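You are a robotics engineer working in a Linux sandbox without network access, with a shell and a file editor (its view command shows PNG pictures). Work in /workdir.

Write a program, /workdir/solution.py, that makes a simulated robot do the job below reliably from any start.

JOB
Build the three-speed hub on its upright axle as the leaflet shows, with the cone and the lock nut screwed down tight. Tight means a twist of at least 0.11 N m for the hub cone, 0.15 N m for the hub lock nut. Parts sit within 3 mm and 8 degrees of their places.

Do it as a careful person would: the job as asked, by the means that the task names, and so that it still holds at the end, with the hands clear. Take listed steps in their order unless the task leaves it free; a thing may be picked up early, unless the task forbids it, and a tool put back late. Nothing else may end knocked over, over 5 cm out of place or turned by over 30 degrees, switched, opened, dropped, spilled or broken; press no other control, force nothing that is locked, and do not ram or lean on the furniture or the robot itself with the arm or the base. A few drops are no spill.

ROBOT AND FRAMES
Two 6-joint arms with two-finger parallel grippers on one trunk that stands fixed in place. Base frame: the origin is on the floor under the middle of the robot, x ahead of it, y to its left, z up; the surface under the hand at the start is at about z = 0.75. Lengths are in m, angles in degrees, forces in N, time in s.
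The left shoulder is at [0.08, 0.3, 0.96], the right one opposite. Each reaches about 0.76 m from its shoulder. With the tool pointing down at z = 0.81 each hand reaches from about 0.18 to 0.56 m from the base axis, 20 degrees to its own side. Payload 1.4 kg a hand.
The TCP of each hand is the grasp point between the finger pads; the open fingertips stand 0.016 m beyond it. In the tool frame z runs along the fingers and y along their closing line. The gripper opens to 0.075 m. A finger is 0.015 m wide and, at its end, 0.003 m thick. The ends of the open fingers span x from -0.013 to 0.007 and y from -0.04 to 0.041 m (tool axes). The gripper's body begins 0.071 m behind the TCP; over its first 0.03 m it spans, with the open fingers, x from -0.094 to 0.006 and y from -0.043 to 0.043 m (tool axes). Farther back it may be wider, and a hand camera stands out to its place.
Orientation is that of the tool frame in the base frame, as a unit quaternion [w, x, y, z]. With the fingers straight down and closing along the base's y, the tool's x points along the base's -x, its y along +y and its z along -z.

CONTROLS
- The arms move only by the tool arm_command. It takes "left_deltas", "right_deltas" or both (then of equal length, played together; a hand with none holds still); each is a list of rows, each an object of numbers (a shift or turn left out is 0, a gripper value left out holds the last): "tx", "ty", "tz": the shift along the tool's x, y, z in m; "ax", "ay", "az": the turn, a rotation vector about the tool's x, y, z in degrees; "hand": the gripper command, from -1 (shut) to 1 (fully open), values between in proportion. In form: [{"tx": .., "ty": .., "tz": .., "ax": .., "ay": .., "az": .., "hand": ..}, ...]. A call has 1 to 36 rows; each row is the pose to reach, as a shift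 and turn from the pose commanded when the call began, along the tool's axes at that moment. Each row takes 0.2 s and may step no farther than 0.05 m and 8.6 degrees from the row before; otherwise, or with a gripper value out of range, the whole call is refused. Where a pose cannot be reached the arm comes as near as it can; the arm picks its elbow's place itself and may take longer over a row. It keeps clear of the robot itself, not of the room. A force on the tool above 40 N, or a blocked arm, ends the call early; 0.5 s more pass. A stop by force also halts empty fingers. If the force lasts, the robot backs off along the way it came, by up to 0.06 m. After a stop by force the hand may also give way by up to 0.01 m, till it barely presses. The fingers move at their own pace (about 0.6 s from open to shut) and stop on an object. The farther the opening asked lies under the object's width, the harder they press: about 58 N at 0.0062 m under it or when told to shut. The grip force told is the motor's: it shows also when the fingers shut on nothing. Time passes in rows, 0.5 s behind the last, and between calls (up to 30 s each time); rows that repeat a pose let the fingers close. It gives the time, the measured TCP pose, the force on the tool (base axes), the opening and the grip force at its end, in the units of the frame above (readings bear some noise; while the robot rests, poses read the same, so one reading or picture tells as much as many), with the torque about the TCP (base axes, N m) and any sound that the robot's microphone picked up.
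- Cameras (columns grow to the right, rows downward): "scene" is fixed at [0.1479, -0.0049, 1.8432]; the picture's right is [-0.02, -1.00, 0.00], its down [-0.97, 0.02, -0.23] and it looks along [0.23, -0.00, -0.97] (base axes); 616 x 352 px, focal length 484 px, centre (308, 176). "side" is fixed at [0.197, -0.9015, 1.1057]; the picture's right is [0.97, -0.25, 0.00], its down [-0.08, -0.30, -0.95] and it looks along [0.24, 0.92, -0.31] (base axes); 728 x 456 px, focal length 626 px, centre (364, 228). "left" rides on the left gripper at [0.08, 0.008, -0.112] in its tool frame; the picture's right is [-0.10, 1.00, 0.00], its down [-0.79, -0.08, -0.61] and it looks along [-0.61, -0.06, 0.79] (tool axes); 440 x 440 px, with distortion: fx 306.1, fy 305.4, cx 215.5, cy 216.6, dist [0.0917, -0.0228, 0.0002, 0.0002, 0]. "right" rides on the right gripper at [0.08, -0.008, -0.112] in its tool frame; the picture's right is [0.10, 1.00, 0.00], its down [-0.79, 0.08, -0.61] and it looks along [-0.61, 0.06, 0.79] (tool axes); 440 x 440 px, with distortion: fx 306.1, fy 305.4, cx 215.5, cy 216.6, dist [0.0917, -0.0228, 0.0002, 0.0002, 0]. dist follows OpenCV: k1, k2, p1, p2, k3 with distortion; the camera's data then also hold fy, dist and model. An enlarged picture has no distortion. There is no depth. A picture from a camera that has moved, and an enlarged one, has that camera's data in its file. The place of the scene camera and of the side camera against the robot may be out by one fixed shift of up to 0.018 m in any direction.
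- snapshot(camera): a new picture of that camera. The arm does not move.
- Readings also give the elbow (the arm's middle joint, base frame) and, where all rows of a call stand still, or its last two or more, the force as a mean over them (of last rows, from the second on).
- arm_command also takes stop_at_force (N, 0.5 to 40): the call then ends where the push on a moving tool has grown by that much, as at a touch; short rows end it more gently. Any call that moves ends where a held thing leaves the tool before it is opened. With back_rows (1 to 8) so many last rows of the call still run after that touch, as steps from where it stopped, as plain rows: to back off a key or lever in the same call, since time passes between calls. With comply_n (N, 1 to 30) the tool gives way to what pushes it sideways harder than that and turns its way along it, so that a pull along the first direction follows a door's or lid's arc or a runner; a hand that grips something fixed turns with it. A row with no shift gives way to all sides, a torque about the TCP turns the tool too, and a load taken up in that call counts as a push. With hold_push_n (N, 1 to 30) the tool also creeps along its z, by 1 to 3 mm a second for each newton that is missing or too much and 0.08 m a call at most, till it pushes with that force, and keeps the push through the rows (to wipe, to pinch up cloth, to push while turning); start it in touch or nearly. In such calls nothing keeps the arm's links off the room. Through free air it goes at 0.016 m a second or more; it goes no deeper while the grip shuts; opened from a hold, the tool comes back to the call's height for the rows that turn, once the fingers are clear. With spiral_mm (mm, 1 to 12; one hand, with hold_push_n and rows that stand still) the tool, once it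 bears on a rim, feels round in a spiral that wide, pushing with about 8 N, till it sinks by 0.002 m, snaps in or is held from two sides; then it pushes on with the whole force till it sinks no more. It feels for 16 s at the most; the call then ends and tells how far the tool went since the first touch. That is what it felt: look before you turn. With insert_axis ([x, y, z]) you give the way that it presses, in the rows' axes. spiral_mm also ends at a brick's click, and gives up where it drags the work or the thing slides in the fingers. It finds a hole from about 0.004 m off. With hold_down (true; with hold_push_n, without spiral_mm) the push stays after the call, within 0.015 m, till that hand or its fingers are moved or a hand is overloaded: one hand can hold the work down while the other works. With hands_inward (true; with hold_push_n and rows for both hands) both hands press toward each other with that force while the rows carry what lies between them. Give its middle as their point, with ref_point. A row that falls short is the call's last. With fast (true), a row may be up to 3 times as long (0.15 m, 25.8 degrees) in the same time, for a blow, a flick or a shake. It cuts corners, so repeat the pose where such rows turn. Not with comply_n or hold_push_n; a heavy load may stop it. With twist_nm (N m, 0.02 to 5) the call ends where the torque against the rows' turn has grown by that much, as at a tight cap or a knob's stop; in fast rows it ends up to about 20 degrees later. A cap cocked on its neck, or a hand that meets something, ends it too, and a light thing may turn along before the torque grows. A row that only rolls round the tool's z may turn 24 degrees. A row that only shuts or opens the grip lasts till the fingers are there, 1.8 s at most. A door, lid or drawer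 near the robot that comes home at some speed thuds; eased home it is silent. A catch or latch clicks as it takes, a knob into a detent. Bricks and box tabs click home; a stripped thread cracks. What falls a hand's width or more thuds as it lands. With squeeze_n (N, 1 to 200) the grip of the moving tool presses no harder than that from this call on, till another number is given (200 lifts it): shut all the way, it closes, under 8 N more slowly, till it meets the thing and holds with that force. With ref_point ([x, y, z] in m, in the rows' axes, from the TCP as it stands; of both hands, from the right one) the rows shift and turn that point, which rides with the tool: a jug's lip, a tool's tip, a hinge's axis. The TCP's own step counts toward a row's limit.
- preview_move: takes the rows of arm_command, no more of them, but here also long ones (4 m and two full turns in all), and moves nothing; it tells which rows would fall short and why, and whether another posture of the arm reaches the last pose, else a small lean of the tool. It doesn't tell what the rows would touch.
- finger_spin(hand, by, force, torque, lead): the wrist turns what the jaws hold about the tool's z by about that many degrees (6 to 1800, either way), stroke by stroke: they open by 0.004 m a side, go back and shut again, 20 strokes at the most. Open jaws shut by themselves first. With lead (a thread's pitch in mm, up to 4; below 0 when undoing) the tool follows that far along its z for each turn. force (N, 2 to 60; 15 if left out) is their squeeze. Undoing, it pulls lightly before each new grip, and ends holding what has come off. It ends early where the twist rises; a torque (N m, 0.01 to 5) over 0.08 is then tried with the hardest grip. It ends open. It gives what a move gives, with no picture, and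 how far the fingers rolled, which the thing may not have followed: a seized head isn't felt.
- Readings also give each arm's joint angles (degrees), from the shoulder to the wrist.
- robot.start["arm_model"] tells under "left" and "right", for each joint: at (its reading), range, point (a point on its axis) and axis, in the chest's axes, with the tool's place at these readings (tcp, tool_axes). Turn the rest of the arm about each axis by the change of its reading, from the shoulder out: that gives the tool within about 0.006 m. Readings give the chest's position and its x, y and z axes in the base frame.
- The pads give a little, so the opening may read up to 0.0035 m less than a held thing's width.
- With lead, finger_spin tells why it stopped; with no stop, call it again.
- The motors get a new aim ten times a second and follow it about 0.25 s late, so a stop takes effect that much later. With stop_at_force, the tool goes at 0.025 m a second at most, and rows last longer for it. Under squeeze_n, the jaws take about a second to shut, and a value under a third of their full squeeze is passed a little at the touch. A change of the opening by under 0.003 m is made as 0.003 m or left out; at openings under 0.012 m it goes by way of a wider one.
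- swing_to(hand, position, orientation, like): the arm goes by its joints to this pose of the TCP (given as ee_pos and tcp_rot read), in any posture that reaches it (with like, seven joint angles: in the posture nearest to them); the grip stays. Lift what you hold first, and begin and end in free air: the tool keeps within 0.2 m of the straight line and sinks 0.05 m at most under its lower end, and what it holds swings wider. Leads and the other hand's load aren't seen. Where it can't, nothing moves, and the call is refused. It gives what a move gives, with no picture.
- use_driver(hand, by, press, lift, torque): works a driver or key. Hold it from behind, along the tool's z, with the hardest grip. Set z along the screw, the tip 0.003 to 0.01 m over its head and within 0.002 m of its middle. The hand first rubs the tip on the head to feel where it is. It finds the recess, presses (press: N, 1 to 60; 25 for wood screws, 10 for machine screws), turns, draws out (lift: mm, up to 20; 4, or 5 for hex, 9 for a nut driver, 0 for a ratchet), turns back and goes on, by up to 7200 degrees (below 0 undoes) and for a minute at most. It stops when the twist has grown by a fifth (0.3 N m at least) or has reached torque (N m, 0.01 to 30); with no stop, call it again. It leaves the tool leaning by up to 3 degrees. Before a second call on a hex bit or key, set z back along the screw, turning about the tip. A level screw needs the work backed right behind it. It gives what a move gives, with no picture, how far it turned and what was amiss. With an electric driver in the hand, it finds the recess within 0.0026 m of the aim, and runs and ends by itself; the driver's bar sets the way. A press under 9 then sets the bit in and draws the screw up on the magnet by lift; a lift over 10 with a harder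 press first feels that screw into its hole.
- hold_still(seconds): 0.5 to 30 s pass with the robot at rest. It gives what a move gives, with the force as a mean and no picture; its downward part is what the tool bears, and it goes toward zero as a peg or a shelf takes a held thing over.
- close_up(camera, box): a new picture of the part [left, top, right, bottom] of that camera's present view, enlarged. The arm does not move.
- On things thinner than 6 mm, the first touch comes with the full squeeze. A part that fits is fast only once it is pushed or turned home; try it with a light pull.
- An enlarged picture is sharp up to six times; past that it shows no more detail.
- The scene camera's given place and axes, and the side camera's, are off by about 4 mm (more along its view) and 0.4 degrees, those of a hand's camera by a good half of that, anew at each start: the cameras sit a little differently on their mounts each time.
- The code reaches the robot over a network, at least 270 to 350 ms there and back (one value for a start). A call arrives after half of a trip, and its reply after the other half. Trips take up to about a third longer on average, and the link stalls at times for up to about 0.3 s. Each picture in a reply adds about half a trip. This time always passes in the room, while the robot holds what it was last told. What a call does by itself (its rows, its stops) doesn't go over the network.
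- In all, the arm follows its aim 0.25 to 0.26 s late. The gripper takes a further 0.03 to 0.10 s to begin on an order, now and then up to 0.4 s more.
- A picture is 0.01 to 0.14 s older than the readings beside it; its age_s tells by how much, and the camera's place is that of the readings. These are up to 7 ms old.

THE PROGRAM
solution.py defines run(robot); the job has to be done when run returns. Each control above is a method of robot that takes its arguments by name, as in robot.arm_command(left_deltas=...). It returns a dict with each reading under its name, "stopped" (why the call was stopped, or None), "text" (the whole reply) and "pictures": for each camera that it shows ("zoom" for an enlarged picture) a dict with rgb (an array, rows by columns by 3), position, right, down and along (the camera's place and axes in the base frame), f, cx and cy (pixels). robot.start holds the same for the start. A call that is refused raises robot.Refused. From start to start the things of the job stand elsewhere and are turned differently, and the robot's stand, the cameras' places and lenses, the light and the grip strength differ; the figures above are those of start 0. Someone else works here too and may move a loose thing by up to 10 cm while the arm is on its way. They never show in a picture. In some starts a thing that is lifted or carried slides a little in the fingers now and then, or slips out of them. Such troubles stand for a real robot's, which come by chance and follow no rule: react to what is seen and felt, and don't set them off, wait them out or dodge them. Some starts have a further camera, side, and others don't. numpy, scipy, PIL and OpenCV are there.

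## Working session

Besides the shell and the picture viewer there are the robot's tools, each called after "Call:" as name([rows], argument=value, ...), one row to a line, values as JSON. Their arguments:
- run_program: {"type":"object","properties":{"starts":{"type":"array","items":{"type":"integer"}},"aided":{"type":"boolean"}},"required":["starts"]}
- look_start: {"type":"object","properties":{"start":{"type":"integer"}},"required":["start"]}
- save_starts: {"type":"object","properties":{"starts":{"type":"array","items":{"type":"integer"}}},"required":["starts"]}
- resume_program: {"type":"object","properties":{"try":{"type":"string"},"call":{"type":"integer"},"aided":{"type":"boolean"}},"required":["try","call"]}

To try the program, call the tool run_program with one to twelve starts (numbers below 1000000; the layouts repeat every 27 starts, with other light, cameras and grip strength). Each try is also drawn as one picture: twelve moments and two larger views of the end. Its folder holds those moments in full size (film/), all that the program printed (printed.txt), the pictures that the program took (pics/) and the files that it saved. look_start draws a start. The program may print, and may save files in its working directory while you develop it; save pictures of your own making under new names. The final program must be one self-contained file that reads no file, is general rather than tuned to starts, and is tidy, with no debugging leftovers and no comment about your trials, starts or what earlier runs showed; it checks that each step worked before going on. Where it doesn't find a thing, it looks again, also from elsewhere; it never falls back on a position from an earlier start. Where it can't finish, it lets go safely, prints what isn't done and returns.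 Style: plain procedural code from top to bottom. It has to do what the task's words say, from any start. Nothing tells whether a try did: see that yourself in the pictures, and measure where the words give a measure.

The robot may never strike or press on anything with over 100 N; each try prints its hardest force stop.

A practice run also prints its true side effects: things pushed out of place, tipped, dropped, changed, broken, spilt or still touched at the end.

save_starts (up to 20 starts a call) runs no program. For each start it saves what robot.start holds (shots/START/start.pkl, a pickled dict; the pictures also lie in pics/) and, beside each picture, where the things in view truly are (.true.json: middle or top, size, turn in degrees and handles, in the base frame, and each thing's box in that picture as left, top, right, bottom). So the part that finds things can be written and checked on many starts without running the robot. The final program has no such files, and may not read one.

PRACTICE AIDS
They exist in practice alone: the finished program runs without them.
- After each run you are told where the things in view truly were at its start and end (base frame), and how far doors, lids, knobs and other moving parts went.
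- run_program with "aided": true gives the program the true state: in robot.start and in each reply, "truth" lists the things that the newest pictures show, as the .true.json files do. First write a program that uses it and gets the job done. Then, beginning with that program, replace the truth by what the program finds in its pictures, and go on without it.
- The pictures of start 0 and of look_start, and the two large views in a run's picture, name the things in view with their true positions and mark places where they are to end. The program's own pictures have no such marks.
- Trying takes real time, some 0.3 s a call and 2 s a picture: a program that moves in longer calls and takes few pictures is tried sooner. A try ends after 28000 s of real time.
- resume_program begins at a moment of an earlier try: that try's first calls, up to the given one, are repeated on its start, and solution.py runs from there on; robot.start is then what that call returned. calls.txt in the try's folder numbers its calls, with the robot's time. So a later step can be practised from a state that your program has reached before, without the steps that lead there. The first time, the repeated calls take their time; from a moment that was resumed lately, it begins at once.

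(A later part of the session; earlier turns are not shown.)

```bash
cd /workdir; cat src/b_parts.py src/e_room.py; cat t76.py
```

```text
# ---------------------------------------------------------------- the stand and the parts (origin: middle of the underside)

AXLE_TIP = 160.9
SUN_TOP = 92.3
LEAD = 1.0
STAND = ([slab(0, 4.8, oblong(35, 55))]
         + [slab(4.8, 6.05, circle(4.4, (27 * a, 47 * b))) for a in (1, -1) for b in (1, -1)]
         + [slab(4.8, 18.4, oblong(21.9, 25.9), edges="t"), slab(18.4, 25.2, 9, edges=""), slab(25.2, 27.8, 12.9)])
AXLE = [slab(27.8, 79.5, 7.75, edges="ts"), slab(79.5, SUN_TOP, 7.4, edges=""), slab(SUN_TOP, 94.9, 4.72, edges=""),
        slab(94.9, 127.2, 4.72), slab(127.2, AXLE_TIP - 1, 4.75, edges="s"), slab(AXLE_TIP - 1, AXLE_TIP, 3.8, edges="t")]
STAND_POINTS = studs(STAND + AXLE + [slab(4, 4.8, oblong(35 - inset, 55 - inset)) for inset in (2.5, 5, 8)])
FINGER_RIM = np.array([(0, 13.8), (1, 14.2), (1.8, 14.9), (2.5, 14.2), (2.9, 13), (7.2, -12), (15, -31)])
PLANET_PINS = [spin(angle) @ pose((14.25, 0, 8)) for angle in (-30, 90, 210)]
PAWL_PINS = [spin(angle) @ pose((15.5, 0, 8), (0, 0, 90)) for angle in (0, 180)]


def finger_rims(width):
    """The outer rims of the two fingers as the hand's camera sees them, and their pose in the tool's frame."""
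    line = np.r_[FINGER_RIM, FINGER_RIM[-2:0:-1]] + (width / 2, 0)
    return [slab(5.9, 6, line * (sign, 1), edges="t") for sign in (1, -1)], pose(turn=np.full(3, 120 / 3 ** 0.5))


def ball_cage(radius, bore):
    return [slab(0, 0.8, radius, bore), slab(0.8, 6.1, radius - 1, bore + 1, edges=""), slab(6.1, 6.9, radius, bore)]


def pins(places, radius, top):
    return [piece for T in places for piece in (slab(8, top - 0.8, circle(radius, T[:2, 3], 24)),
                                                slab(top - 0.8, top, circle(radius - 0.8, T[:2, 3], 24), edges="t"))]


def make_kind(name, colour, shape, period, width, band, grips=None, middle=0.0):
    """A kind of part. It looks the same every period degrees (0: round).

    The fingers take it by its width, in a band of heights round the point (middle, 0); grips lists the headings
    that the hand may have against it.
    """
    points = studs(shape)
    return SimpleNamespace(name=name, colour=colour, shape=shape, period=period, width=width, band=band,
                           grips=range(0, 360, 10) if grips is None else grips, middle=middle, studs=points,
                           radius=np.linalg.norm(points[:, :2] - (middle, 0), axis=1).max(), height=points[:, 2].max(),
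                           grasp=middle, proper=None)


def tipped_kind(kind, tilt, side=0.0):
    """A kind as it may lie after a fall: tilted toward x, over its side at that heading. It is taken across its widest place."""
    frame = pose(turn=(0, tilt, 0)) @ spin(-side)
    points = apply(frame, kind.studs)
    low, high = points.min(0), points.max(0)
    widest = points[(points[:, 1] < low[1] + 0.5) | (points[:, 1] > high[1] - 0.5)]
    x, y, z = (widest.min(0) + widest.max(0)) / 2
    shape = [{**piece, "frame": pose((-x, -y, -low[2])) @ frame} for piece in kind.shape]
    period = kind.period if tilt == 180 else 180 if kind in REVERSIBLE and kind is not PAWL else 360
    tipped = make_kind("tipped " + kind.name, kind.colour, shape, period, high[1] - low[1],
                       (max(0.4, z - low[2] - 4), z - low[2] + 4), None if tilt > 170 else (0, 180))
    tipped.proper = kind
    return tipped


def tipped_shell(tilt, turn, level, width, depth):
    """The shell as it may lie after a fall, and the turn that brings it to its next rest on the way to upright.

    Its flanges are too wide for the fingers, so they take the end at that level of its axis, reaching depth past it.
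    """
    tipped = tipped_kind(SHELL, tilt)
    tipped.grasp, _, z = apply(tipped.shape[0]["frame"], (0, 0, level))
    tipped.turn, tipped.width, tipped.band = turn, width, (z - depth, z - depth + 8)
    return tipped


SPROCKET_OUTLINE = toothed(14, [(-0.37, 25.1), (-0.07, 31.2), (0.07, 31.2), (0.37, 25.1)])
PLANET_OUTLINE = toothed(14, [(-0.36, 5.83), (-0.14, 7.08), (0.14, 7.08), (0.36, 5.83)])
PAWL_OUTLINE = [4.03 * toward(angle)[:2] for angle in np.linspace(80, 280, 25)] + [(14.45, -1.42), (14.45, 1.42)]
CLUTCH_OUTLINE = [apply(spin(angle), corner)[:2] for angle in range(0, 360, 90)
                  for corner in [(17, -3.5, 0), (17, 3.5, 0)] + [12 * toward(a) for a in np.linspace(17, 73, 10)]]

LARGE_CAGE = make_kind("large ball cage", "brass", ball_cage(12.87, 8.47), 0, 25.7, (1, 7))
DRIVER = make_kind("sprocket driver", "grey", [
    slab(0, 2.5, SPROCKET_OUTLINE, 8.27), slab(2.5, 6.05, 18.65, 8.27, edges="ts"), slab(6.05, 23.7, 16.24, 8.27, edges="s"),
    slab(23.7, 24.8, 15.65, 9.4, edges="t")], 360 / 14, 32.5, (15, 25))
BALL_RING = make_kind("brass ball ring", "brass", [
    slab(0.6, 2.6, 28, 16.4, edges="bs"), slab(2.6, 3.2, 27.4, 16.5, edges="t"), slab(3.2, 11.2, 24.8, 16.35, edges="ts"),
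    slab(11.2, 11.8, 24.2, 16.35, edges="t")], 0, 49.6, (4.5, 12))
SPRING = make_kind("red spring", "red", [slab(0, 0.6, 10.5, 9.2, edges="b"), slab(0.6, 8.2, 10.8, 8.9, edges="s"),
                                         slab(8.2, 8.8, 10.5, 9.2, edges="t")], 0, 22, (1, 8.5))
CLUTCH = make_kind("sliding clutch", "grey", [slab(0, 7.8, CLUTCH_OUTLINE, 8.34)], 90, 34, (1, 8), range(0, 360, 90))
CARRIER = make_kind("planet carrier", "grey", [slab(0.6, 7.4, 20.5, 8.27), slab(7.4, 8, 19.9, 9.2, edges="t")]
                    + pins(PLANET_PINS, 2.2, 27.1), 120, 41, (1, 8))
PLANET = make_kind("planet gear", "brass", [slab(0, 12, PLANET_OUTLINE, 2.37)], 360 / 14, 13, (4, 12))
GEAR_RING = make_kind("gear ring", "grey", [slab(0, 41.9, 24.4, 22, edges="bs"), slab(30, 42.3, 22, 20.3, edges=""),
                                            slab(41.9, 42.4, 23.9, 22, edges="t")], 0, 48.8, (30, 42))
PLATE = make_kind("pawl plate", "grey", [slab(0, 7.9, 20.5, 8.2, *[circle(2.42, T[:2, 3], 24) for T in PLANET_PINS]),
                                         slab(7.9, 15.6, 10.6, 8.2, edges="ts"), slab(15.6, 16, 10.2, 8.6, edges="t")]
                  + pins(PAWL_PINS, 1.82, 17), 360, 41, (1.5, 8))
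PAWL = make_kind("blue pawl", "blue", [slab(0, 8.85, PAWL_OUTLINE, 2)], 360, 18.5, (3, 9), (0, 90, 180, 270), 5.2)
SHELL = make_kind("hub shell", "grey", [
    slab(0, 4.3, 27.8, 25, edges="bs"), slab(4.3, 6.55, 36), slab(6.55, 62.3, 27.8, edges="s"), slab(62.3, 64.6, 36),
    slab(64.6, 72.7, 27.9, edges="ts"), slab(72.7, 79.8, 19.05, 5.36, edges="ts"), slab(79.8, 83.2, 19.05, 11.46, edges="s"),
    slab(83.2, 84, 18.25, 12.26, edges="t")], 0, 38.1, (74.5, 84))
SMALL_CAGE = make_kind("small ball cage", "brass", ball_cage(10.88, 5.48), 0, 21.8, (1, 7))
CONE = make_kind("hub cone", "grey", [slab(0, 10.2, 12.2, 4.85), slab(10.2, 10.8, 11.6, 5.95, edges="t")],
                 0, 24.5, (3, 11))
SPACER = make_kind("green spacer", "green", [slab(0.5, 7.4, 10.03, 5.3), slab(7.4, 8.05, 9.5, 6.05, edges="t")],
                   0, 20, (1, 8))
NUT = make_kind("lock nut", "grey", [slab(0, 8, circle(9.86, corners=6), 5.22)], 60, 17, (1.5, 8), range(0, 360, 60))
ORDER = [LARGE_CAGE, DRIVER, BALL_RING, SPRING, CLUTCH, CARRIER, PLANET, PLANET, PLANET, GEAR_RING, PLATE, PAWL, PAWL,
         SHELL, SMALL_CAGE, CONE, SPACER, NUT]
REVERSIBLE = [LARGE_CAGE, SPRING, CLUTCH, PLANET, PAWL, SMALL_CAGE, SPACER, NUT]
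TIPPED = [tipped_kind(*rest) for rest in (
    (LARGE_CAGE, 90), (DRIVER, 180), (DRIVER, 122), (BALL_RING, 180), (SPRING, 90), (CLUTCH, 90, 45), (CARRIER, 180),
    (CARRIER, 120, 30), (PLANET, 90, 180 / 14), (GEAR_RING, 90), (PLATE, 90, 90), (PLATE, 174.5, 90), (PLATE, 174.5, 270),
    (PAWL, 90, 80), (SMALL_CAGE, 90), (CONE, 90), (SPACER, 90), (NUT, 90, 30))]
TIPPED += [tipped_shell(180, 80, 0, 55.6, 4), tipped_shell(131, 41, -2.8, 55.6, 4), tipped_shell(90, 80, 83, 38.1, 10)]
# ---------------------------------------------------------------- keeping clear of things

TABLE = 750.0
TRUNK = (convex(box((-400, 174), (-700, 700), (0, 862))), *(convex(prism(62, 860, 1020) + (70, y, 0)) for y in (300, -300)))
FINGER_STEPS = [(16, -7, 2.8), (-12, -24, 7.5), (-40, -42, 19), (-62, -94, 26), (-71, -94, 26)]  # z, front x, thickness
WRIST_MOTOR = convex(box((-150, -60), (-70, 70), (-196, -136)))  # comes low where the fingers lean back toward the robot


def gripper_solids(width, grown=0.0):
    """The fingers, body, wrist and camera as convex solids in the tool's frame."""
    return solids_at(round(width * 2) / 4, grown)


@cache
def solids_at(half, grown):
    solids = []
    for sign in (1, -1):
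        levels = [box((front - grown, 6 + grown), sign * np.array([half - grown, half + thick + grown]), [z + grown])
                  for z, front, thick in FINGER_STEPS]
        solids += [np.r_[lower, upper] for lower, upper in zip(levels, levels[1:])]
    wide = max(45, half + 26)
    solids += [box((-94, 8), (-wide, wide), (-80, -63)), box((-94, 8), (-46, 46), (-101, -68)),
               box((-100, -10), (-42, 42), (-275, -101))]
    if not grown:
        solids += [box((-10, 80), (-14, 14), (-137, -114)),
                   apply(pose((80, 0, -112), (0, -37.5, 0)), box((-14, 14), (-25, 25), (-24, 3)))]
    return tuple(convex(corners) for corners in solids)


def walls(left=400, back=2000):
    """The robot's trunk, and what may stand to the left of the table and behind it."""
    return *TRUNK, convex(box((-400, 3000), (left, 3000), (0, 2000))), convex(box((back, 3000), (-3000, 3000), (0, 2000)))


def obstacles(job, arm, without=None, other_at=None):
    """Points on all that the arm has to keep clear of."""
    points = [job.fixed_points]
    points += [apply(part.pose, part.kind.studs) for part in job.parts if part is not arm.held and part is not without]
    other = other_arm(job, arm)
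    for solid in gripper_solids(other.width):
        halfway = (solid.corners[:, None] + solid.corners[None])[np.triu_indices(len(solid.corners))] / 2
        points.append(apply(other.aim if other_at is None else other_at, halfway))
    return np.concatenate(points)


def other_arm(job, arm):
    return job.arms[1] if arm is job.arms[0] else job.arms[0]


def clearance(job, T, solids, points, floor=True):
    """About how far solids that ride on the tool at pose T stay from the points, the walls and the table."""
    local = apply(inverse(T), points)
    local = local[np.linalg.norm(local - (-10, 0, -90), axis=1) < 240]
    corners = apply(T, np.concatenate([solid.corners for solid in solids]))
    gaps = [distance_to(solid, local).min() for solid in solids if len(local)]
    gaps += [distance_to(wall, corners).min() for wall in job.walls + job.leaflet]
    return min(gaps + [corners[:, 2].min() - TABLE if floor else 50.0])


def riding_solids(arm):
    """The gripper and its load, as they hang from the pose that the tool is aimed at."""
    if arm.held is None:
        return gripper_solids(max(arm.width, arm.opening))
    kind, hang = arm.held.kind, inverse(arm.aim) @ tool_now(arm)
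    load = apply(arm.grip, prism(kind.radius, 0, kind.height) + (kind.middle, 0, 0))
    return tuple(convex(apply(hang, corners)) for corners in [load] + [solid.corners for solid in gripper_solids(arm.width)])


def lifted(arm, T, height, within):
    """T raised to a height and drawn in toward the arm's base as far as needed."""
    out = pose((0, 0, max(0, height - T[2, 3]))) @ T
    inward = pose(-10 * toward(bearing(arm, T[:3, 3])))
    while extent(arm, out[:3, 3]) > 150 and (extent(arm, out[:3, 3]) > within or not reaches(arm, out, 3)):
        out = inward @ out
    return out


def plan_route(job, arm, start, goal):
    """Corner poses of the lowest way to the goal that is in reach and clear, or None. A tight end may get a sidestep."""
    solids, points = riding_solids(arm), obstacles(job, arm)
    ends = [(T, clearance(job, T, solids, points)) for T in (start, goal)]
    lowest = min(start[2, 3], goal[2, 3])
    heights = [lowest] + [z for z in (830, 870, 910, 950, 990, 1030) if z > lowest + 5]

    def is_clear(corners, margin, widening):
        joints = None
        for T in (T for A, B in zip(corners, corners[1:]) for T in between(arm, A, B, 10, 4)):
            needed = min([margin] + [gap - 1.5 + np.linalg.norm((T - end)[:3, 3] * widening) for end, gap in ends])
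            _, joints, spare = command_for(arm, T, joints)
            if spare < 0.5 or clearance(job, T, solids, points) < needed:
                return False
        return True

    steps = [pose(70 * toward(arm.outward * angle) + 20 * UP) for angle in (90, 65, 115, -90, -65, -115, 40, 180)]
    doors = [(step @ start, goal) if ends[0][1] < ends[1][1] else (start, step @ goal) for step in steps]
    for first, last in [(start, goal)] + doors:
        for room in ((14, (0.2, 0.2, 0.02)), (6, (0.12, 0.12, 0.004))):
            if is_clear([start, first], *room) and is_clear([last, goal], *room):
                for within, height in product((1000, 330), heights):
                    corners = [first, lifted(arm, first, height, within), lifted(arm, last, height, within), last]
                    if is_clear(corners, *room):
                        return [start, *corners, goal]
    return None


def travel(job, arm, goal, settle=2):
    """Takes the tool to a pose through free air, aiming higher by as much as its load pulls it down."""
    if arm.adrift or np.linalg.norm(difference(tool_now(arm), arm.aim)[:3]) > 6:
        note("adrift", arm.side, arm.adrift, difference(tool_now(arm), arm.aim))
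        regain_command(arm)
    if arm.held:
        sags = np.arange(arm.aim[2, 3] - tool_now(arm)[2, 3], 0, -3)
        goal = next((raised(goal, sag) for sag in sags if reaches(arm, raised(goal, sag), 1.5)), goal)
    corners = plan_route(job, arm, arm.aim, goal)
    if corners is None:
        raise Trouble(f"the {arm.side} arm has no clear way")
    rows = []
    for A, B in zip(corners, corners[1:]):
        if np.abs(difference(A, B)).max() > 0.5:
            rows += between(arm, A, B, 25 if arm.held else 35, 7.5) + [B]
    if not follow(arm, rows + [goal] * settle):
        raise Trouble(f"the {arm.side} arm was stopped on its way: {arm.reply['stopped']}")


def parking_pose(arm):
    return tool_pose(arm.points[0] * (1, 1, 0) + (270, 0, 980), 0, 15)


def park(job, arm):
    if np.abs(difference(arm.aim, parking_pose(arm))).max() > 3:
        travel(job, arm, parking_pose(arm), settle=1)
        regain_command(arm)
exec(open('t55.py').read().split("def dataset")[0])
def note(*a): pass
def meets_body(*a): return False
def why(job,arm,start,goal):
    solids, points = riding_solids(arm), obstacles(job, arm)
    ends = [(T, clearance(job, T, solids, points)) for T in (start, goal)]; print('ends',[round(g,1) for _,g in ends])
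    lowest = min(start[2, 3], goal[2, 3]); margin,widening=(6, (0.12, 0.12, 0.004))
    for within in (1000,330):
        for height in [lowest] + [z for z in (830, 870, 910, 950, 990, 1030) if z > lowest + 5]:
            corners = [start, lifted(arm, start, height, within), lifted(arm, goal, height, within), goal]; joints=None; out='ok'
            for leg,T in ((k,T) for k,(A, B) in enumerate(zip(corners, corners[1:])) for T in between(arm, A, B, 10, 4)):
                needed = min([margin] + [gap - 1.5 + np.linalg.norm((T - end)[:3, 3] * widening) for end, gap in ends])
                _, joints, spare = command_for(arm, T, joints); c=clearance(job, T, solids, points)
                if spare < 0.5 or c < needed:
                    L=apply(inverse(T),points); D=np.array([distance_to(s,L) for s in solids]); i,j=np.unravel_index(D.argmin(),D.shape)
                    out='leg %d at %s spare %.1f gap %.1f need %.1f solid %d pt %s'%(leg,T[:3,3].round(),spare,c,needed,i,points[j].round()); break
            print(' ',within,round(height),out)
def parked(job):
    for a in job.arms: a.aim=parking_pose(a); a.read=command_for(a,a.aim)[0]
def hold_it(job,arm,part,grip,pitch,low,rise=24):
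    hold=hold_of(part.kind,grip,pitch,low); arm.aim=raised(part.pose@hold,rise); arm.read=command_for(arm,arm.aim)[0]
    arm.held=part; arm.grip=inverse(hold); arm.hold=hold; arm.width=width_of(part.kind,grip); arm.opening=0
if __name__=='__main__':
    job=restore(R(),'runs/040_start153/cp_0.pkl'); job.tried=[]; parked(job); arm=job.arms[1]
    nut=lying(job,NUT)[0]; arm.width=arm.opening=22
    for gap,low in ((4,0),(2.5,0),(1.5,0),(4,5.4),(2.5,5.4),(1.5,5.4)):
        print('  ',gap,low,[(k.arm.side[0],k.pitch,k.grip,round(k.cost,1)) for k in picks(job,nut,gap,low)])
    why(job,arm,arm.aim,raised(nut.pose@hold_of(NUT,300,10,5.4),18.5))
    nut.pose=pose((3.1,-7.3,0))@nut.pose; hold_it(job,arm,nut,60,-10,5.4)
    sp=free_spots(job,nut)[0]; at=pose((*sp,TABLE),(0,0,bearing(arm,sp)-yaw_of(arm.hold))); print(sp)
    why(job,arm,arm.aim,raised(at,25)@arm.hold)
```

```bash
cd /workdir; cat src/d_arm.py
```

```text
# ---------------------------------------------------------------- the arms

JOINTS = [0, 1, 3, 4, 5, 6]
WIDEST = 75.0
# An arm's flaws: six joint offsets, two sag factors, its base's shift and tilt, its hand's shift and turn.
USUAL_FLAWS = np.r_[np.zeros(6), 1, 1, np.zeros(5), 1.5, 0, 2.3, np.zeros(3)]
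FLAW_SPREAD = np.r_[1, 1, 1, 1.5, 2.5, 2.5, 0.3, 0.3, 2.5, 2.5, 2.5, 0.8, 0.8, 1, 1, 1, 0.3, 0.3, 0.3]
SAG = np.array([(0, 1.6, 1.5, 0, 0, 0), (0, 0, 0, 4.4, 4.4, 0)]) / 1000  # degrees per mm of lever: arm, wrist


def tool_pose(place, yaw, pitch):
    """The fingers close level and point down, leaning by pitch toward the heading yaw."""
    return pose(place) @ spin(yaw) @ pose(turn=(0, 180 - pitch, 0))


def pitch_of(T):
    return np.degrees(np.arctan2(T[:3, 2] @ toward(yaw_of(T)), -T[2, 2]))


def make_arm(robot, side):
    model = robot.start["arm_model"][side]
    chest = np.eye(4)
    chest[:3, :3], chest[:3, 3] = np.transpose(robot.start["chest axes"]), np.multiply(robot.start["chest position"], 1000)
    home = pose(np.multiply(model["tcp"], 1000), Rotation.from_matrix(np.transpose(model["tool_axes"])).as_rotvec(degrees=True))
    arm = SimpleNamespace(robot=robot, side=side, outward=1 if side == "left" else -1, home=chest @ home,
                          rest=np.array(model["at"])[JOINTS], limits=np.array(model["range"])[JOINTS],
                          points=apply(chest, np.array(model["point"])[JOINTS] * 1000),
                          axes=unit(np.array(model["axis"])[JOINTS]) @ chest[:3, :3].T,
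                          flaws=USUAL_FLAWS, opening=WIDEST, width=WIDEST, held=None, grip=None, hold=None, adrift=True,
                          bias=np.eye(4), post=None, reply=robot.start)
    arm.stated_mount = inverse(arm.home) @ make_view(robot.start["pictures"][side]).stated
    arm.mount = arm.stated_mount.copy()
    arm.read = arm.command = arm.home
    arm.aim = true_pose(arm, arm.home)
    return arm


def forward(arm, joints):
    """The tool's pose at these joint angles, and its change for each joint (per radian)."""
    turns = Rotation.from_rotvec(arm.axes * (joints - arm.rest)[:, None], degrees=True).as_matrix()
    R, t, axes, points = np.eye(3), np.zeros(3), [], []
    for turn, axis, point in zip(turns, arm.axes, arm.points):
        axes.append(R @ axis)
        points.append(R @ point + t)
        R = R @ turn
        t = points[-1] - R @ point
    T = np.eye(4)
    T[:3, :3], T[:3, 3] = R @ arm.home[:3, :3], R @ arm.home[:3, 3] + t
    return T, np.c_[np.cross(axes, T[:3, 3] - np.array(points)), axes].T


def room_left(arm, joints):
    """How many degrees the joints are from the nearest limit or from a straight elbow."""
    return min((joints - arm.limits[:, 0]).min(), (arm.limits[:, 1] - joints).min(), joints[2] - 22)


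def solve_joints(arm, T, joints=None):
    """Joint angles for a tool pose, and their room to the limits (below 0: out of reach)."""
    joints = np.r_[bearing(arm, T[:3, 3]), arm.rest[1:]] if joints is None else joints.copy()
    scale = np.r_[np.full(3, 0.005), np.ones(3)]
    for _ in range(25):
        now, slopes = forward(arm, joints)
        error = np.r_[T[:3, 3] - now[:3, 3], cv2.Rodrigues(T[:3, :3] @ now[:3, :3].T)[0].ravel()] * scale
        if np.abs(error).max() < 2e-5:
            return joints, room_left(arm, joints)
        slopes = slopes * scale[:, None]
        step = np.degrees(slopes.T @ np.linalg.solve(slopes @ slopes.T + 1e-5 * np.eye(6), error))
        joints += step * min(1, 25 / np.abs(step).max())
    return joints, -90.0


def bend(arm, joints, flaws):
    """How far the joints truly are from their readings: fixed offsets and the sag under the arm's weight."""
    T, slopes = forward(arm, joints)
    levers = slopes[2] + np.cross(slopes[3:].T, T[:3, :3] @ (-35, 0, -90))[:, 2]
    return flaws[:6] - flaws[6:8] @ SAG * levers


def end_flaws(arm, flaws):
    return pose(arm.points[0] + flaws[8:11], (*flaws[11:13], 0)) @ pose(-arm.points[0]), pose(flaws[13:16], flaws[16:])


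def flawed_pose(arm, joints, flaws):
    base, hand = end_flaws(arm, flaws)
    return base @ forward(arm, joints + bend(arm, joints, flaws))[0] @ hand


def true_pose(arm, read):
    return flawed_pose(arm, solve_joints(arm, read)[0], arm.flaws)


def command_for(arm, T, near=None):
    """The pose to command so that the tool truly gets to T, with its joint angles and their room to the limits."""
    base, hand = end_flaws(arm, arm.flaws)
    joints, spare = solve_joints(arm, inverse(base) @ T @ inverse(hand), near)
    told = joints - bend(arm, joints - bend(arm, joints, arm.flaws), arm.flaws)
    return forward(arm, told)[0], joints, min(spare, room_left(arm, told))


def reaches(arm, T, margin=3.0):
    return command_for(arm, T)[2] >= margin


def stretch(arm, T):
    """By how many degrees the elbow is straighter at a pose than is good: nearly stretched, the arm steers badly."""
    return max(0.0, 62 - command_for(arm, T)[1][2])


def bearing(arm, point):
    return heading(np.subtract(point[:2], arm.points[0, :2]))


def extent(arm, point):
    return np.linalg.norm(np.subtract(point[:2], arm.points[0, :2]))


def take_readings(arm, reply):
    w, x, y, z = reply[arm.side + "_tcp_rot"]
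    arm.read = pose(np.multiply(reply[arm.side + "_ee_pos"], 1000), Rotation.from_quat([x, y, z, w]).as_rotvec(degrees=True))
    arm.width = reply[arm.side + "_width"] * 1000
    arm.reply = reply


def check_load(arm):
    if arm.held and "left the tool" in (arm.reply["stopped"] or ""):
        part, arm.held = arm.held, None
        part.pose = tool_now(arm) @ arm.grip
        raise Lost(part, "slipped out of the fingers")


def tool_now(arm):
    return true_pose(arm, arm.read)


def between(arm, A, B, step=30.0, turn=6.0):
    """Poses from A (left out) to B, on an arc round the arm's base."""
    base = pose(arm.points[0])
    angles = bearing(arm, A[:3, 3]), bearing(arm, B[:3, 3])
    first, last = (spin(-angle) @ inverse(base) @ T for angle, T in zip(angles, (A, B)))
    change, swing = difference(last, first), angles[1] - angles[0]
    length = np.hypot(np.linalg.norm(change[:3]), np.radians(swing) * max(extent(arm, A[:3, 3]), extent(arm, B[:3, 3])))
    count = int(np.ceil(max(length / step, (np.linalg.norm(change[3:]) + abs(swing)) / turn, 1)))
    return [base @ spin(angles[0] + swing * share) @ nudged(first, change * share) for share in np.arange(1, count + 1) / count]


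def row_to(arm, command):
    step = inverse(arm.command) @ command
    return dict(zip(("tx", "ty", "tz", "ax", "ay", "az"), np.r_[step[:3, 3] / 1000, turn_of(step)].tolist()))


def follow(arm, poses, opening=None, **options):
    """Runs the tool through true poses, a row each. Tells whether it got to the end unstopped."""
    joints, fingers = None, {} if opening is None else {"hand": float(np.clip(2 * opening / WIDEST - 1, -1, 1))}
    for first in range(0, len(poses), 36):
        rows = []
        for T in poses[first:first + 36]:
            command, joints, _ = command_for(arm, T, joints)
            rows.append({**row_to(arm, command), **fingers})
        try:
            reply = arm.robot.arm_command(**{arm.side + "_deltas": rows}, **options)
        except arm.robot.Refused as refusal:
            raise Trouble(f"the {arm.side} arm refused a move: {refusal}") from refusal
        take_readings(arm, reply)
        arm.opening = arm.opening if opening is None else opening
        if reply["stopped"] or "out of reach" in reply["text"]:
            arm.command, arm.aim, arm.adrift = arm.read, tool_now(arm), True
            check_load(arm)
            return False
        arm.command, arm.aim = command, T
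    return True


def meets_body(arm, T):
    """Asks the robot whether its own body would keep the arm from coming down to a pose, with a little to spare."""
    poses = between(arm, arm.aim, raised(T, 130), 120, 30) + [pose((-4, 0, -3)) @ T]
    try:
        text = arm.robot.preview_move(**{arm.side + "_deltas": [row_to(arm, command_for(arm, S)[0]) for S in poses]})["text"]
    except arm.robot.Refused:
        return False
    note("preview", arm.side, T[:3, 3], yaw_of(T), pitch_of(T), len(poses), text[:150])
    return text.split(" (")[0].endswith(f" {len(poses)}") and "other arm" not in text


def move(arm, goal, step=20.0, settle=2, **options):
    return follow(arm, between(arm, arm.aim, goal, step) + [goal] * settle, **options)


def set_fingers(arm, opening, **options):
    follow(arm, [arm.aim] * 2, opening, **options)


def regain_command(arm):
    """Makes the commanded pose known exactly by naming it outright. For free air only."""
    for aim in (arm.aim, raised(tool_now(arm), 6)):
        command = command_for(arm, aim)[0]
        x, y, z, w = Rotation.from_matrix(command[:3, :3]).as_quat().tolist()
        try:
            reply = arm.robot.swing_to(hand=arm.side, position=(command[:3, 3] / 1000).tolist(), orientation=[w, x, y, z],
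                                       like=list(arm.reply[arm.side + "_joint angles"]))
        except arm.robot.Refused:
            continue
        take_readings(arm, reply)
        arm.adrift = bool(arm.reply["stopped"])
        arm.command, arm.aim = (arm.read, tool_now(arm)) if arm.adrift else (command, aim)
        return check_load(arm)


# ---------------------------------------------------------------- the hand cameras

def placed(arm, picture):
    """A view that knows the tool's and the camera's true poses."""
    view = make_view(picture)
    view.arm, view.read = arm, view.stated @ inverse(arm.stated_mount)
    view.tool = true_pose(arm, view.read)
    view.eye = view.tool @ arm.mount
    view.hand = (gripper_solids(arm.width, 0.8), inverse(arm.mount))
    return view


def snapshot(arm):
    return placed(arm, arm.robot.snapshot(camera=arm.side)["pictures"][arm.side])


def close_up(arm, point, field, eye=None):
    """An enlarged picture, about field millimetres wide, round a point of the room."""
    lens = arm.robot.start["pictures"][arm.side]
    size = lens["rgb"].shape[0]
    x, y, depth = apply(inverse(tool_now(arm) @ arm.mount if eye is None else eye), point)
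    half = np.clip(field / 2 * lens["f"] / max(depth, 50), size / 12, size / 2)
    middle = np.array([x, y]) / max(depth, 50)
    middle = middle * (1 + lens["dist"][0] * (middle @ middle)) * lens["f"] + (lens["cx"], lens["cy"])
    middle = np.clip(middle, half, size - half)
    return placed(arm, arm.robot.close_up(camera=arm.side, box=np.r_[middle - half, middle + half].tolist())["pictures"]["zoom"])


def viewpoint(arm, point, yaw, pitch, distance, rise=-0.3):
    """The tool pose from which the camera sees a point at that distance; rise is its place in the picture's height."""
    T = tool_pose((0, 0, 0), yaw, pitch)
    return pose(point - apply(T @ arm.mount, unit(np.array([0, rise, 1.0])) * distance)) @ T
```

```bash
cd /workdir; sed -n 1,330p src/i_handle.py
```

```text
# ---------------------------------------------------------------- taking a part and letting it go

def screens_near(job, point, *without):
    """The things round a point that may hide it, as (shape, pose); the stand comes last."""
    without += tuple(arm.held for arm in job.arms)
    things = [(part.kind.shape, part.pose) for part in job.parts if all(part is not other for other in without)]
    return [(shape, T) for shape, T in things if np.linalg.norm(T[:2, 3] - point[:2]) < 130] + [(STAND + AXLE, job.stand)]


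def look_at_part(job, arm, part, reach):
    """Measures a lying part afresh with the arm's camera."""
    kind = part.kind
    middle = apply(part.pose, (kind.middle, 0, kind.height / 2))
    view = close_up(arm, middle, np.hypot(2 * kind.radius, kind.height) + 2 * reach + 8)
    spread, screens = lying_spread(kind, reach), screens_near(job, middle, part)
    seen, found = locate([view], kind.shape, part.pose, spread, reach, screens, tries=3)
    if reach > 5 and kind.period >= 60:
        turned, better = fit_lying(view, kind, seen, 2, screens)
        if better > max(found + 0.03, 0.5):
            seen, found = turned, better
    note("look", arm, view, kind, seen, found, difference(seen, part.pose))
    if found < (0.3 if np.linalg.norm((seen - part.pose)[:2, 3]) < 5 else 0.42):
        raise Lost(part, "is not where it lay")
    part.pose = pose(seen[:3, 3], (0, 0, heading(seen[:, 0])))


def tilt_freedom(kind):
    """How freely a fit may tilt a held part. The spring's slanted end turns would fake a tilt."""
    return 0.003 if kind is SPRING else 1


def look_in_hand(job, arm):
    """Measures how the held part sits in the fingers, also where it has tipped between them. Returns how far it has moved."""
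    kind, tool = arm.held.kind, tool_now(arm)
    middle = apply(tool @ arm.grip, (kind.middle, 0, kind.height / 2))
    view = close_up(arm, middle, np.hypot(2 * kind.radius, kind.height) + 18)
    spread, screens = (2, 2, 2, *[4 * tilt_freedom(kind)] * 2, 4 if kind.period else 0.01), screens_near(job, middle)
    seen, found = locate([view], kind.shape, view.tool @ arm.grip, spread, 5, screens, tries=4)
    if found < 0.45:
        pivot = inverse(arm.hold) @ pose((kind.grasp, 0, np.mean(kind.band)))
        for tilt in (-8, 8, -16, 16, -24, 24):
            grip = pose(pivot[:3, 3], (0, tilt, 0)) @ pose(-pivot[:3, 3]) @ arm.grip
            tipped, better = locate([view], kind.shape, view.tool @ grip, spread, 8, screens)
            if better > max(found + 0.05, 0.45):
                seen, found = tipped, better
    change = difference(seen, view.tool @ arm.grip)
    note("hand", arm, view, kind, seen, found, change)
    if found < 0.27 or lean_of(arm.hold @ inverse(view.tool) @ seen) > 11:
        raise Trouble(f"the {kind.name} does not sit right in the fingers")
    arm.grip = inverse(view.tool) @ seen
    return change


def aim_past(arm, goal, change):
    """The aim after a change, but no farther past the goal than friction and load can ask: more would push on something."""
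    aim = nudged(arm.aim, change)
    past = (aim - goal)[:3, 3]
    return pose(np.r_[past[:2] * min(0, 13 / max(np.hypot(*past[:2]), 1) - 1), max(0, -11 - past[2])]) @ aim


def steer(arm, goal, within, tries=3):
    """Brings the tool to a pose nearby, aiming past it as far as the joints' friction and the load ask."""
    for _ in range(tries):
        error = difference(goal, tool_now(arm))
        note("+", error[:3].round(1))
        turned = np.abs(error[3:]).max() > 0.6
        if np.hypot(*error[:2]) < within and abs(error[2]) < 1 and not turned:
            break
        if not move(arm, aim_past(arm, goal, error * np.repeat((1, turned), 3)), step=4, settle=0):
            raise Trouble(f"the {arm.side} hand met something")
    note("steer", np.round(difference(goal, tool_now(arm)), 1))


def home_in(arm, goal, within, aside=4.5):
    """Brings the tool exactly to a pose nearby. It comes from above and from the left, so that friction and play repeat."""
    for _ in range(4):
        error = difference(goal, tool_now(arm))
        shares = (1 if np.abs(error[:3]).max() > 1.5 else 0.6, np.abs(error[3:]).max() > 0.6)
        aim = aim_past(arm, goal, error * np.repeat(shares, 3))
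        way = [pose(left * toward(yaw_of(aim) + 90) + up * UP) @ aim
               for left, up in ((aside, 10), (aside, 10), (0.45 * aside, 8), (0, 6), (0, 4), (0, 2))]
        way = [T for T in way if reaches(arm, T, 0.5)] + [aim]
        if not follow(arm, between(arm, arm.aim, way[0], 12)[:-1] + way):
            raise Trouble(f"the {arm.side} hand met something")
        error = difference(goal, tool_now(arm))
        note("+", error[:3].round(1))
        if np.hypot(*error[:2]) < within and abs(error[2]) < max(1.3, within) and np.abs(error[3:]).max() < 0.9:
            break
    note("steer", error.round(1))


def close_on(job, arm, part, hold, width):
    """Brings the fingers exactly round a lying part and shuts them; higher up, if they catch something wider below.

    Returns the hold that they have got.
    """
    opening = arm.opening
    for _ in range(3):
        for allowed in (1.3, 1.3, 2, 2, 2.5, 3.5):
            steer(arm, part.pose @ hold, 0.9)
            if np.abs(difference(part.pose @ hold, tool_now(arm))[:3]).max() > 2:
                home_in(arm, part.pose @ hold, 1.2, 0)
            look_at_part(job, arm, part, 3)
            off = np.abs(difference(part.pose @ hold, tool_now(arm))[:3]).max()
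            if off < allowed:
                break
        if off > 3.5:
            raise Trouble(f"the fingers can't get round the {part.kind.name}")
        set_fingers(arm, 0)
        note("width", arm.width, arm.reply[arm.side + "_grasp_force"])
        if (-7 if part.kind.proper else -4.5) < arm.width - width < 2.5:
            return hold
        if arm.width < width:
            break
        set_fingers(arm, opening)
        hold = raised(hold, 1.2)
        move(arm, raised(arm.aim, 5), settle=0)
    raise Lost(part, "was missed by the fingers")


def roomy_opening(job, part, way, T):
    """The opening with which the fingers come down to pose T: wider than they need, where there is room for that."""
    points = obstacles(job, way.arm, part, parking_pose(other_arm(job, way.arm)))
    for gap in (8, 6):
        opening = min(width_of(part.kind, way.grip) + 2 * gap, WIDEST)
        if min(clearance(job, raised(T, up), gripper_solids(opening), points, floor=False) for up in (0, 15, 40)) > gap:
            return opening
    return width_of(part.kind, way.grip) + 2 * way.gap


def take(job, part, way):
    """Picks a part up from the table."""
    arm, kind = way.arm, part.kind
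    hold, width = hold_of(kind, way.grip, way.pitch, way.lowest), width_of(kind, way.grip)
    job.tried += [(arm.side, way.pitch), failure := failed_pick(arm, part.pose, way.pitch)]
    above = kind.height - kind.band[0] + 12
    make_room(job, arm, raised(part.pose @ hold, above))
    set_fingers(arm, roomy_opening(job, part, way, part.pose @ hold), squeeze_n=15 if way.lowest else 200)
    travel(job, arm, raised(part.pose @ hold, above))
    planned = part.pose
    look_at_part(job, arm, part, 15)
    turn = heading(part.pose[:, 0]) - heading(planned[:, 0])
    if kind.period >= 60 and abs(wrap(turn, kind.period)) > 15:
        raise Trouble(f"the {kind.name} lies otherwise than thought")
    if kind.period:
        part.pose = part.pose @ spin(wrap(turn, kind.period) - turn)
    steer(arm, raised(part.pose @ hold, above - 5), 1.5, 2)
    if not move(arm, raised(arm.aim, 6 - above), step=7, settle=0):
        raise Trouble(f"the fingers met something on their way to the {kind.name}")
    try:
        arm.hold = close_on(job, arm, part, hold, width)
    except Trouble:
        part.pose = planned
        raise
    arm.held, arm.grip, arm.bias = part, inverse(tool_now(arm)) @ part.pose, np.eye(4)
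    arm.grip[1, 3] = inverse(hold)[1, 3]
    job.tried.remove(failure)
    for rise in (24, 14, 14):
        if held_height(arm) < 11 and not move(arm, raised(arm.aim, rise), step=8, settle=1):
            raise Trouble(f"the {kind.name} did not come up")
    look_in_hand(job, arm)


def held_pose(arm):
    return arm.bias @ tool_now(arm) @ arm.grip


def held_height(arm):
    return held_pose(arm)[2, 3] - TABLE


def ease(arm):
    """Takes back what the tool is aimed below its place, so that it does not spring down when it comes free."""
    pressed = tool_now(arm)[2, 3] - arm.aim[2, 3]
    if pressed > 4:
        move(arm, raised(arm.aim, pressed - 2), settle=0)


def let_go(arm):
    """Opens the fingers a little and lifts them off the part."""
    ease(arm)
    part = arm.held
    part.pose, arm.held = held_pose(arm), None
    set_fingers(arm, arm.width + 1 + 2 * FINGER_GAP)
    move(arm, raised(tool_now(arm), part.kind.height - part.kind.band[0] + 12), step=8, settle=0)


def lower(arm, height, step, guided=0.0, press=12.0):
    """Lowers the held part to a height, kept on its line for the first guided millimetres. Tells whether it got there.

    Where the part catches, the tool is aimed past it by press millimetres at the most.
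    """
    line = held_pose(arm)
    slack = press - max(0, tool_now(arm)[2, 3] - arm.aim[2, 3])
    while (left := held_height(arm) - height) > 0.7 and slack > 0:
        off = (line - held_pose(arm))[:3, 3]
        down = np.clip(left, 2, step if left > 15 else min(step, 5))
        if not move(arm, nudged(arm.aim, np.r_[0.7 * off[:2] * (off[2] < guided), -down, 0, 0, 0]), step=6, settle=0):
            return False
        slack = min(press, slack - down + left - (held_height(arm) - height))
        note("+", np.r_[-(line - held_pose(arm))[:2, 3], held_height(arm), arm.reply[arm.side + "_force"][2]].round(1))
    note("lower", height)
    return left <= 0.7


def wiggle(arm, middle, radius, twist=0.0):
    """Draws the aim once round a small circle, twisting to and fro, so that a part that bears on a rim finds its way in."""
    angles = np.arange(0, 450, 45)
    sizes = np.minimum(np.minimum(np.arange(1, 11), np.arange(10, 0, -1)) / 2, 1)
    follow(arm, [nudged(middle, size * np.r_[radius * toward(angle), 0, 0, twist * np.sin(np.radians(2 * angle))])
                 for angle, size in zip(angles, sizes)] + [middle])


def work_down(arm, height, step, guided=0.0, near=0.0):
    """Lowers the held part to a height, or to within near of it, wiggling it where it catches. Tells whether it got there."""
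    line, wiggles = held_pose(arm), 0
    while not lower(arm, height, step, guided) and held_height(arm) > height + near:
        caught = held_height(arm)
        while held_height(arm) > caught - 1.5:
            if wiggles == 4:
                return False
            wiggles += 1
            back = np.clip((line - held_pose(arm))[:3, 3], -4, 4) * (1, 1, 0) * (guided > 0)
            keyed = arm.held.kind in (CLUTCH, CARRIER, PLANET, GEAR_RING, PLATE, PAWL)
            wiggle(arm, pose(back) @ arm.aim, 1.5 + 1.5 * wiggles, 1.5 * wiggles * keyed)
            note("wiggle", wiggles, (held_pose(arm) - line)[:2, 3], held_height(arm), arm.reply[arm.side + "_force"])
        guided = 0
    return True


def put_down(job, arm, at):
    """Sets the held part down on the table. One that has tipped in the fingers is let go when its rim touches."""
    part = arm.held
    arm.grip, arm.bias = inverse(arm.hold), np.eye(4)
    make_room(job, arm, raised(at, 25) @ arm.hold)
    travel(job, arm, raised(at, 25) @ arm.hold)
    lower(arm, -2, 6, press=7)
    if held_height(arm) > 6 + 0.4 * part.kind.radius:
        raise Trouble(f"the {part.kind.name} does not get down to the table")
    let_go(arm)
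    part.pose = upright(part.pose, 0, part.pose)
    look_at_part(job, arm, part, 8)


def roll_over(arm, ahead):
    """Drags the loosely held part over its rim, which bears on the table, till the hand sinks as the part tilts."""
    set_fingers(arm, 0, squeeze_n=6)
    low = tool_now(arm)[2, 3] - 0.15 * arm.held.kind.width
    for _ in range(9):
        height = tool_now(arm)[2, 3]
        if height <= low or not move(arm, pose(5 * ahead + UP * (height - 15 - arm.aim[2, 3])) @ arm.aim, settle=0):
            break
        note("+", tool_now(arm)[:3, 3].round(1))
    note("lower", low)


def stand_up(job, part):
    """Turns a tipped part over by pitching the hand, rolls it the rest of the way on the table, and looks how it lies then."""
    way = choose_turnover(job, part)
    arm = way.arm
    note("TURNOVER", part.kind.name, arm.side, way.pitch, way.grip, way.gap, way.end, way.roll, way.at[:2, 3], yaw_of(way.at))
    take(job, part, way)
    make_room(job, arm, way.at)
    travel(job, arm, raised(way.at, part.kind.radius + 15))
    lower(arm, held_pose(arm)[2, 3] - apply(held_pose(arm), part.kind.studs)[:, 2].min() - 6, 5, press=8)
    if way.roll:
        roll_over(arm, way.roll * toward(yaw_of(way.at)))
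    let_go(arm)
    job.parts = [other for other in job.parts if other is not part]
    search(job, way.at[:3, 3])


def tilt_up(job, part):
    """Tilts the tipped shell toward upright, with the table bearing its weight, and looks how it lies then."""
    way = choose_tilting(job, part)
    arm = way.arm
    note("TURNOVER", part.kind.name, arm.side, way.pitch, way.grip, way.gap, way.turn, way.at[:2, 3])
    take(job, part, way)
    make_room(job, arm, way.at @ arm.hold)
    travel(job, arm, raised(way.at, 20) @ arm.hold)
    lower(arm, -2, 6, press=7)
    follow(arm, [raised(T, -2) for T in tilting(part.kind, arm.hold, way.at, way.turn) for _ in range(2)])
    note("peek", arm)
    part.pose, arm.held = held_pose(arm), None
    set_fingers(arm, WIDEST)
    move(arm, raised(arm.aim, 10) @ pose(-50 * UP), step=8, settle=0)
    park(job, arm)
    job.parts = [other for other in job.parts if other is not part]
    search(job, apply(part.pose, part.kind.height / 2 * UP))


# ---------------------------------------------------------------- lining a part up, with the other hand's camera watching

def find_post(job, arm):
    """The pose from which the arm watches the axle without being in the way."""
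    target, points = apply(job.stand, (0, 0, 100)), np.r_[job.fixed_points, apply(job.stand, SHELL.studs)]
    options = [(abs(turn) / 12 + abs(pitch - 32) / 10 + abs(distance - 400) / 35, bearing(arm, target) + turn, pitch, distance)
               for turn in range(-30, 31, 6) for pitch in (26, 32, 38, 44) for distance in (350, 375, 400, 430)]
    for _, yaw, pitch, distance in sorted(options):
        T = viewpoint(arm, target, yaw, pitch, distance, np.tan(np.radians(52.5 - pitch - 34)))
        if reaches(arm, T, 5) and clearance(job, T, gripper_solids(WIDEST), points) > 15:
            return T
    raise Trouble(f"the {arm.side} arm has no place to watch from")


def make_room(job, arm, goal):
    """Parks the other arm unless it stands at its post and this arm's goal is well away from there."""
    other = other_arm(job, arm)
    if not at_post(other) or arm.outward * (goal[1, 3] - other.aim[1, 3]) < 200:
        park(job, other)


def at_post(arm):
    return arm.post is not None and np.abs(difference(arm.aim, arm.post)).max() < 1


def watch(job, arm):
    """Takes the arm to its post and ties its camera to the stand."""
    if at_post(arm) and arm.opening == WIDEST:
        return
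    travel(job, arm, arm.post, settle=1)
    set_fingers(arm, WIDEST)
    view, worker = close_up(arm, apply(job.stand, (0, 0, 60)), 220), other_arm(job, arm)
    screens = screens_near(job, job.stand[:3, 3])[:-1] + [(gripper_solids(worker.width, 0.8), tool_now(worker))]
    seen, found = locate([view], STAND + AXLE, job.stand, (2, 2, 2, 0.2, 0.2, 0.2), 4, screens, (1.5, 0.7, 0.4), tries=3)
    note("anchor", arm, view, SimpleNamespace(shape=STAND + AXLE, name="stand"), seen, found, difference(seen, job.stand))
    arm.bias = job.stand @ inverse(seen) if found > 0.4 else np.eye(4)


def upright(over, height, like):
```

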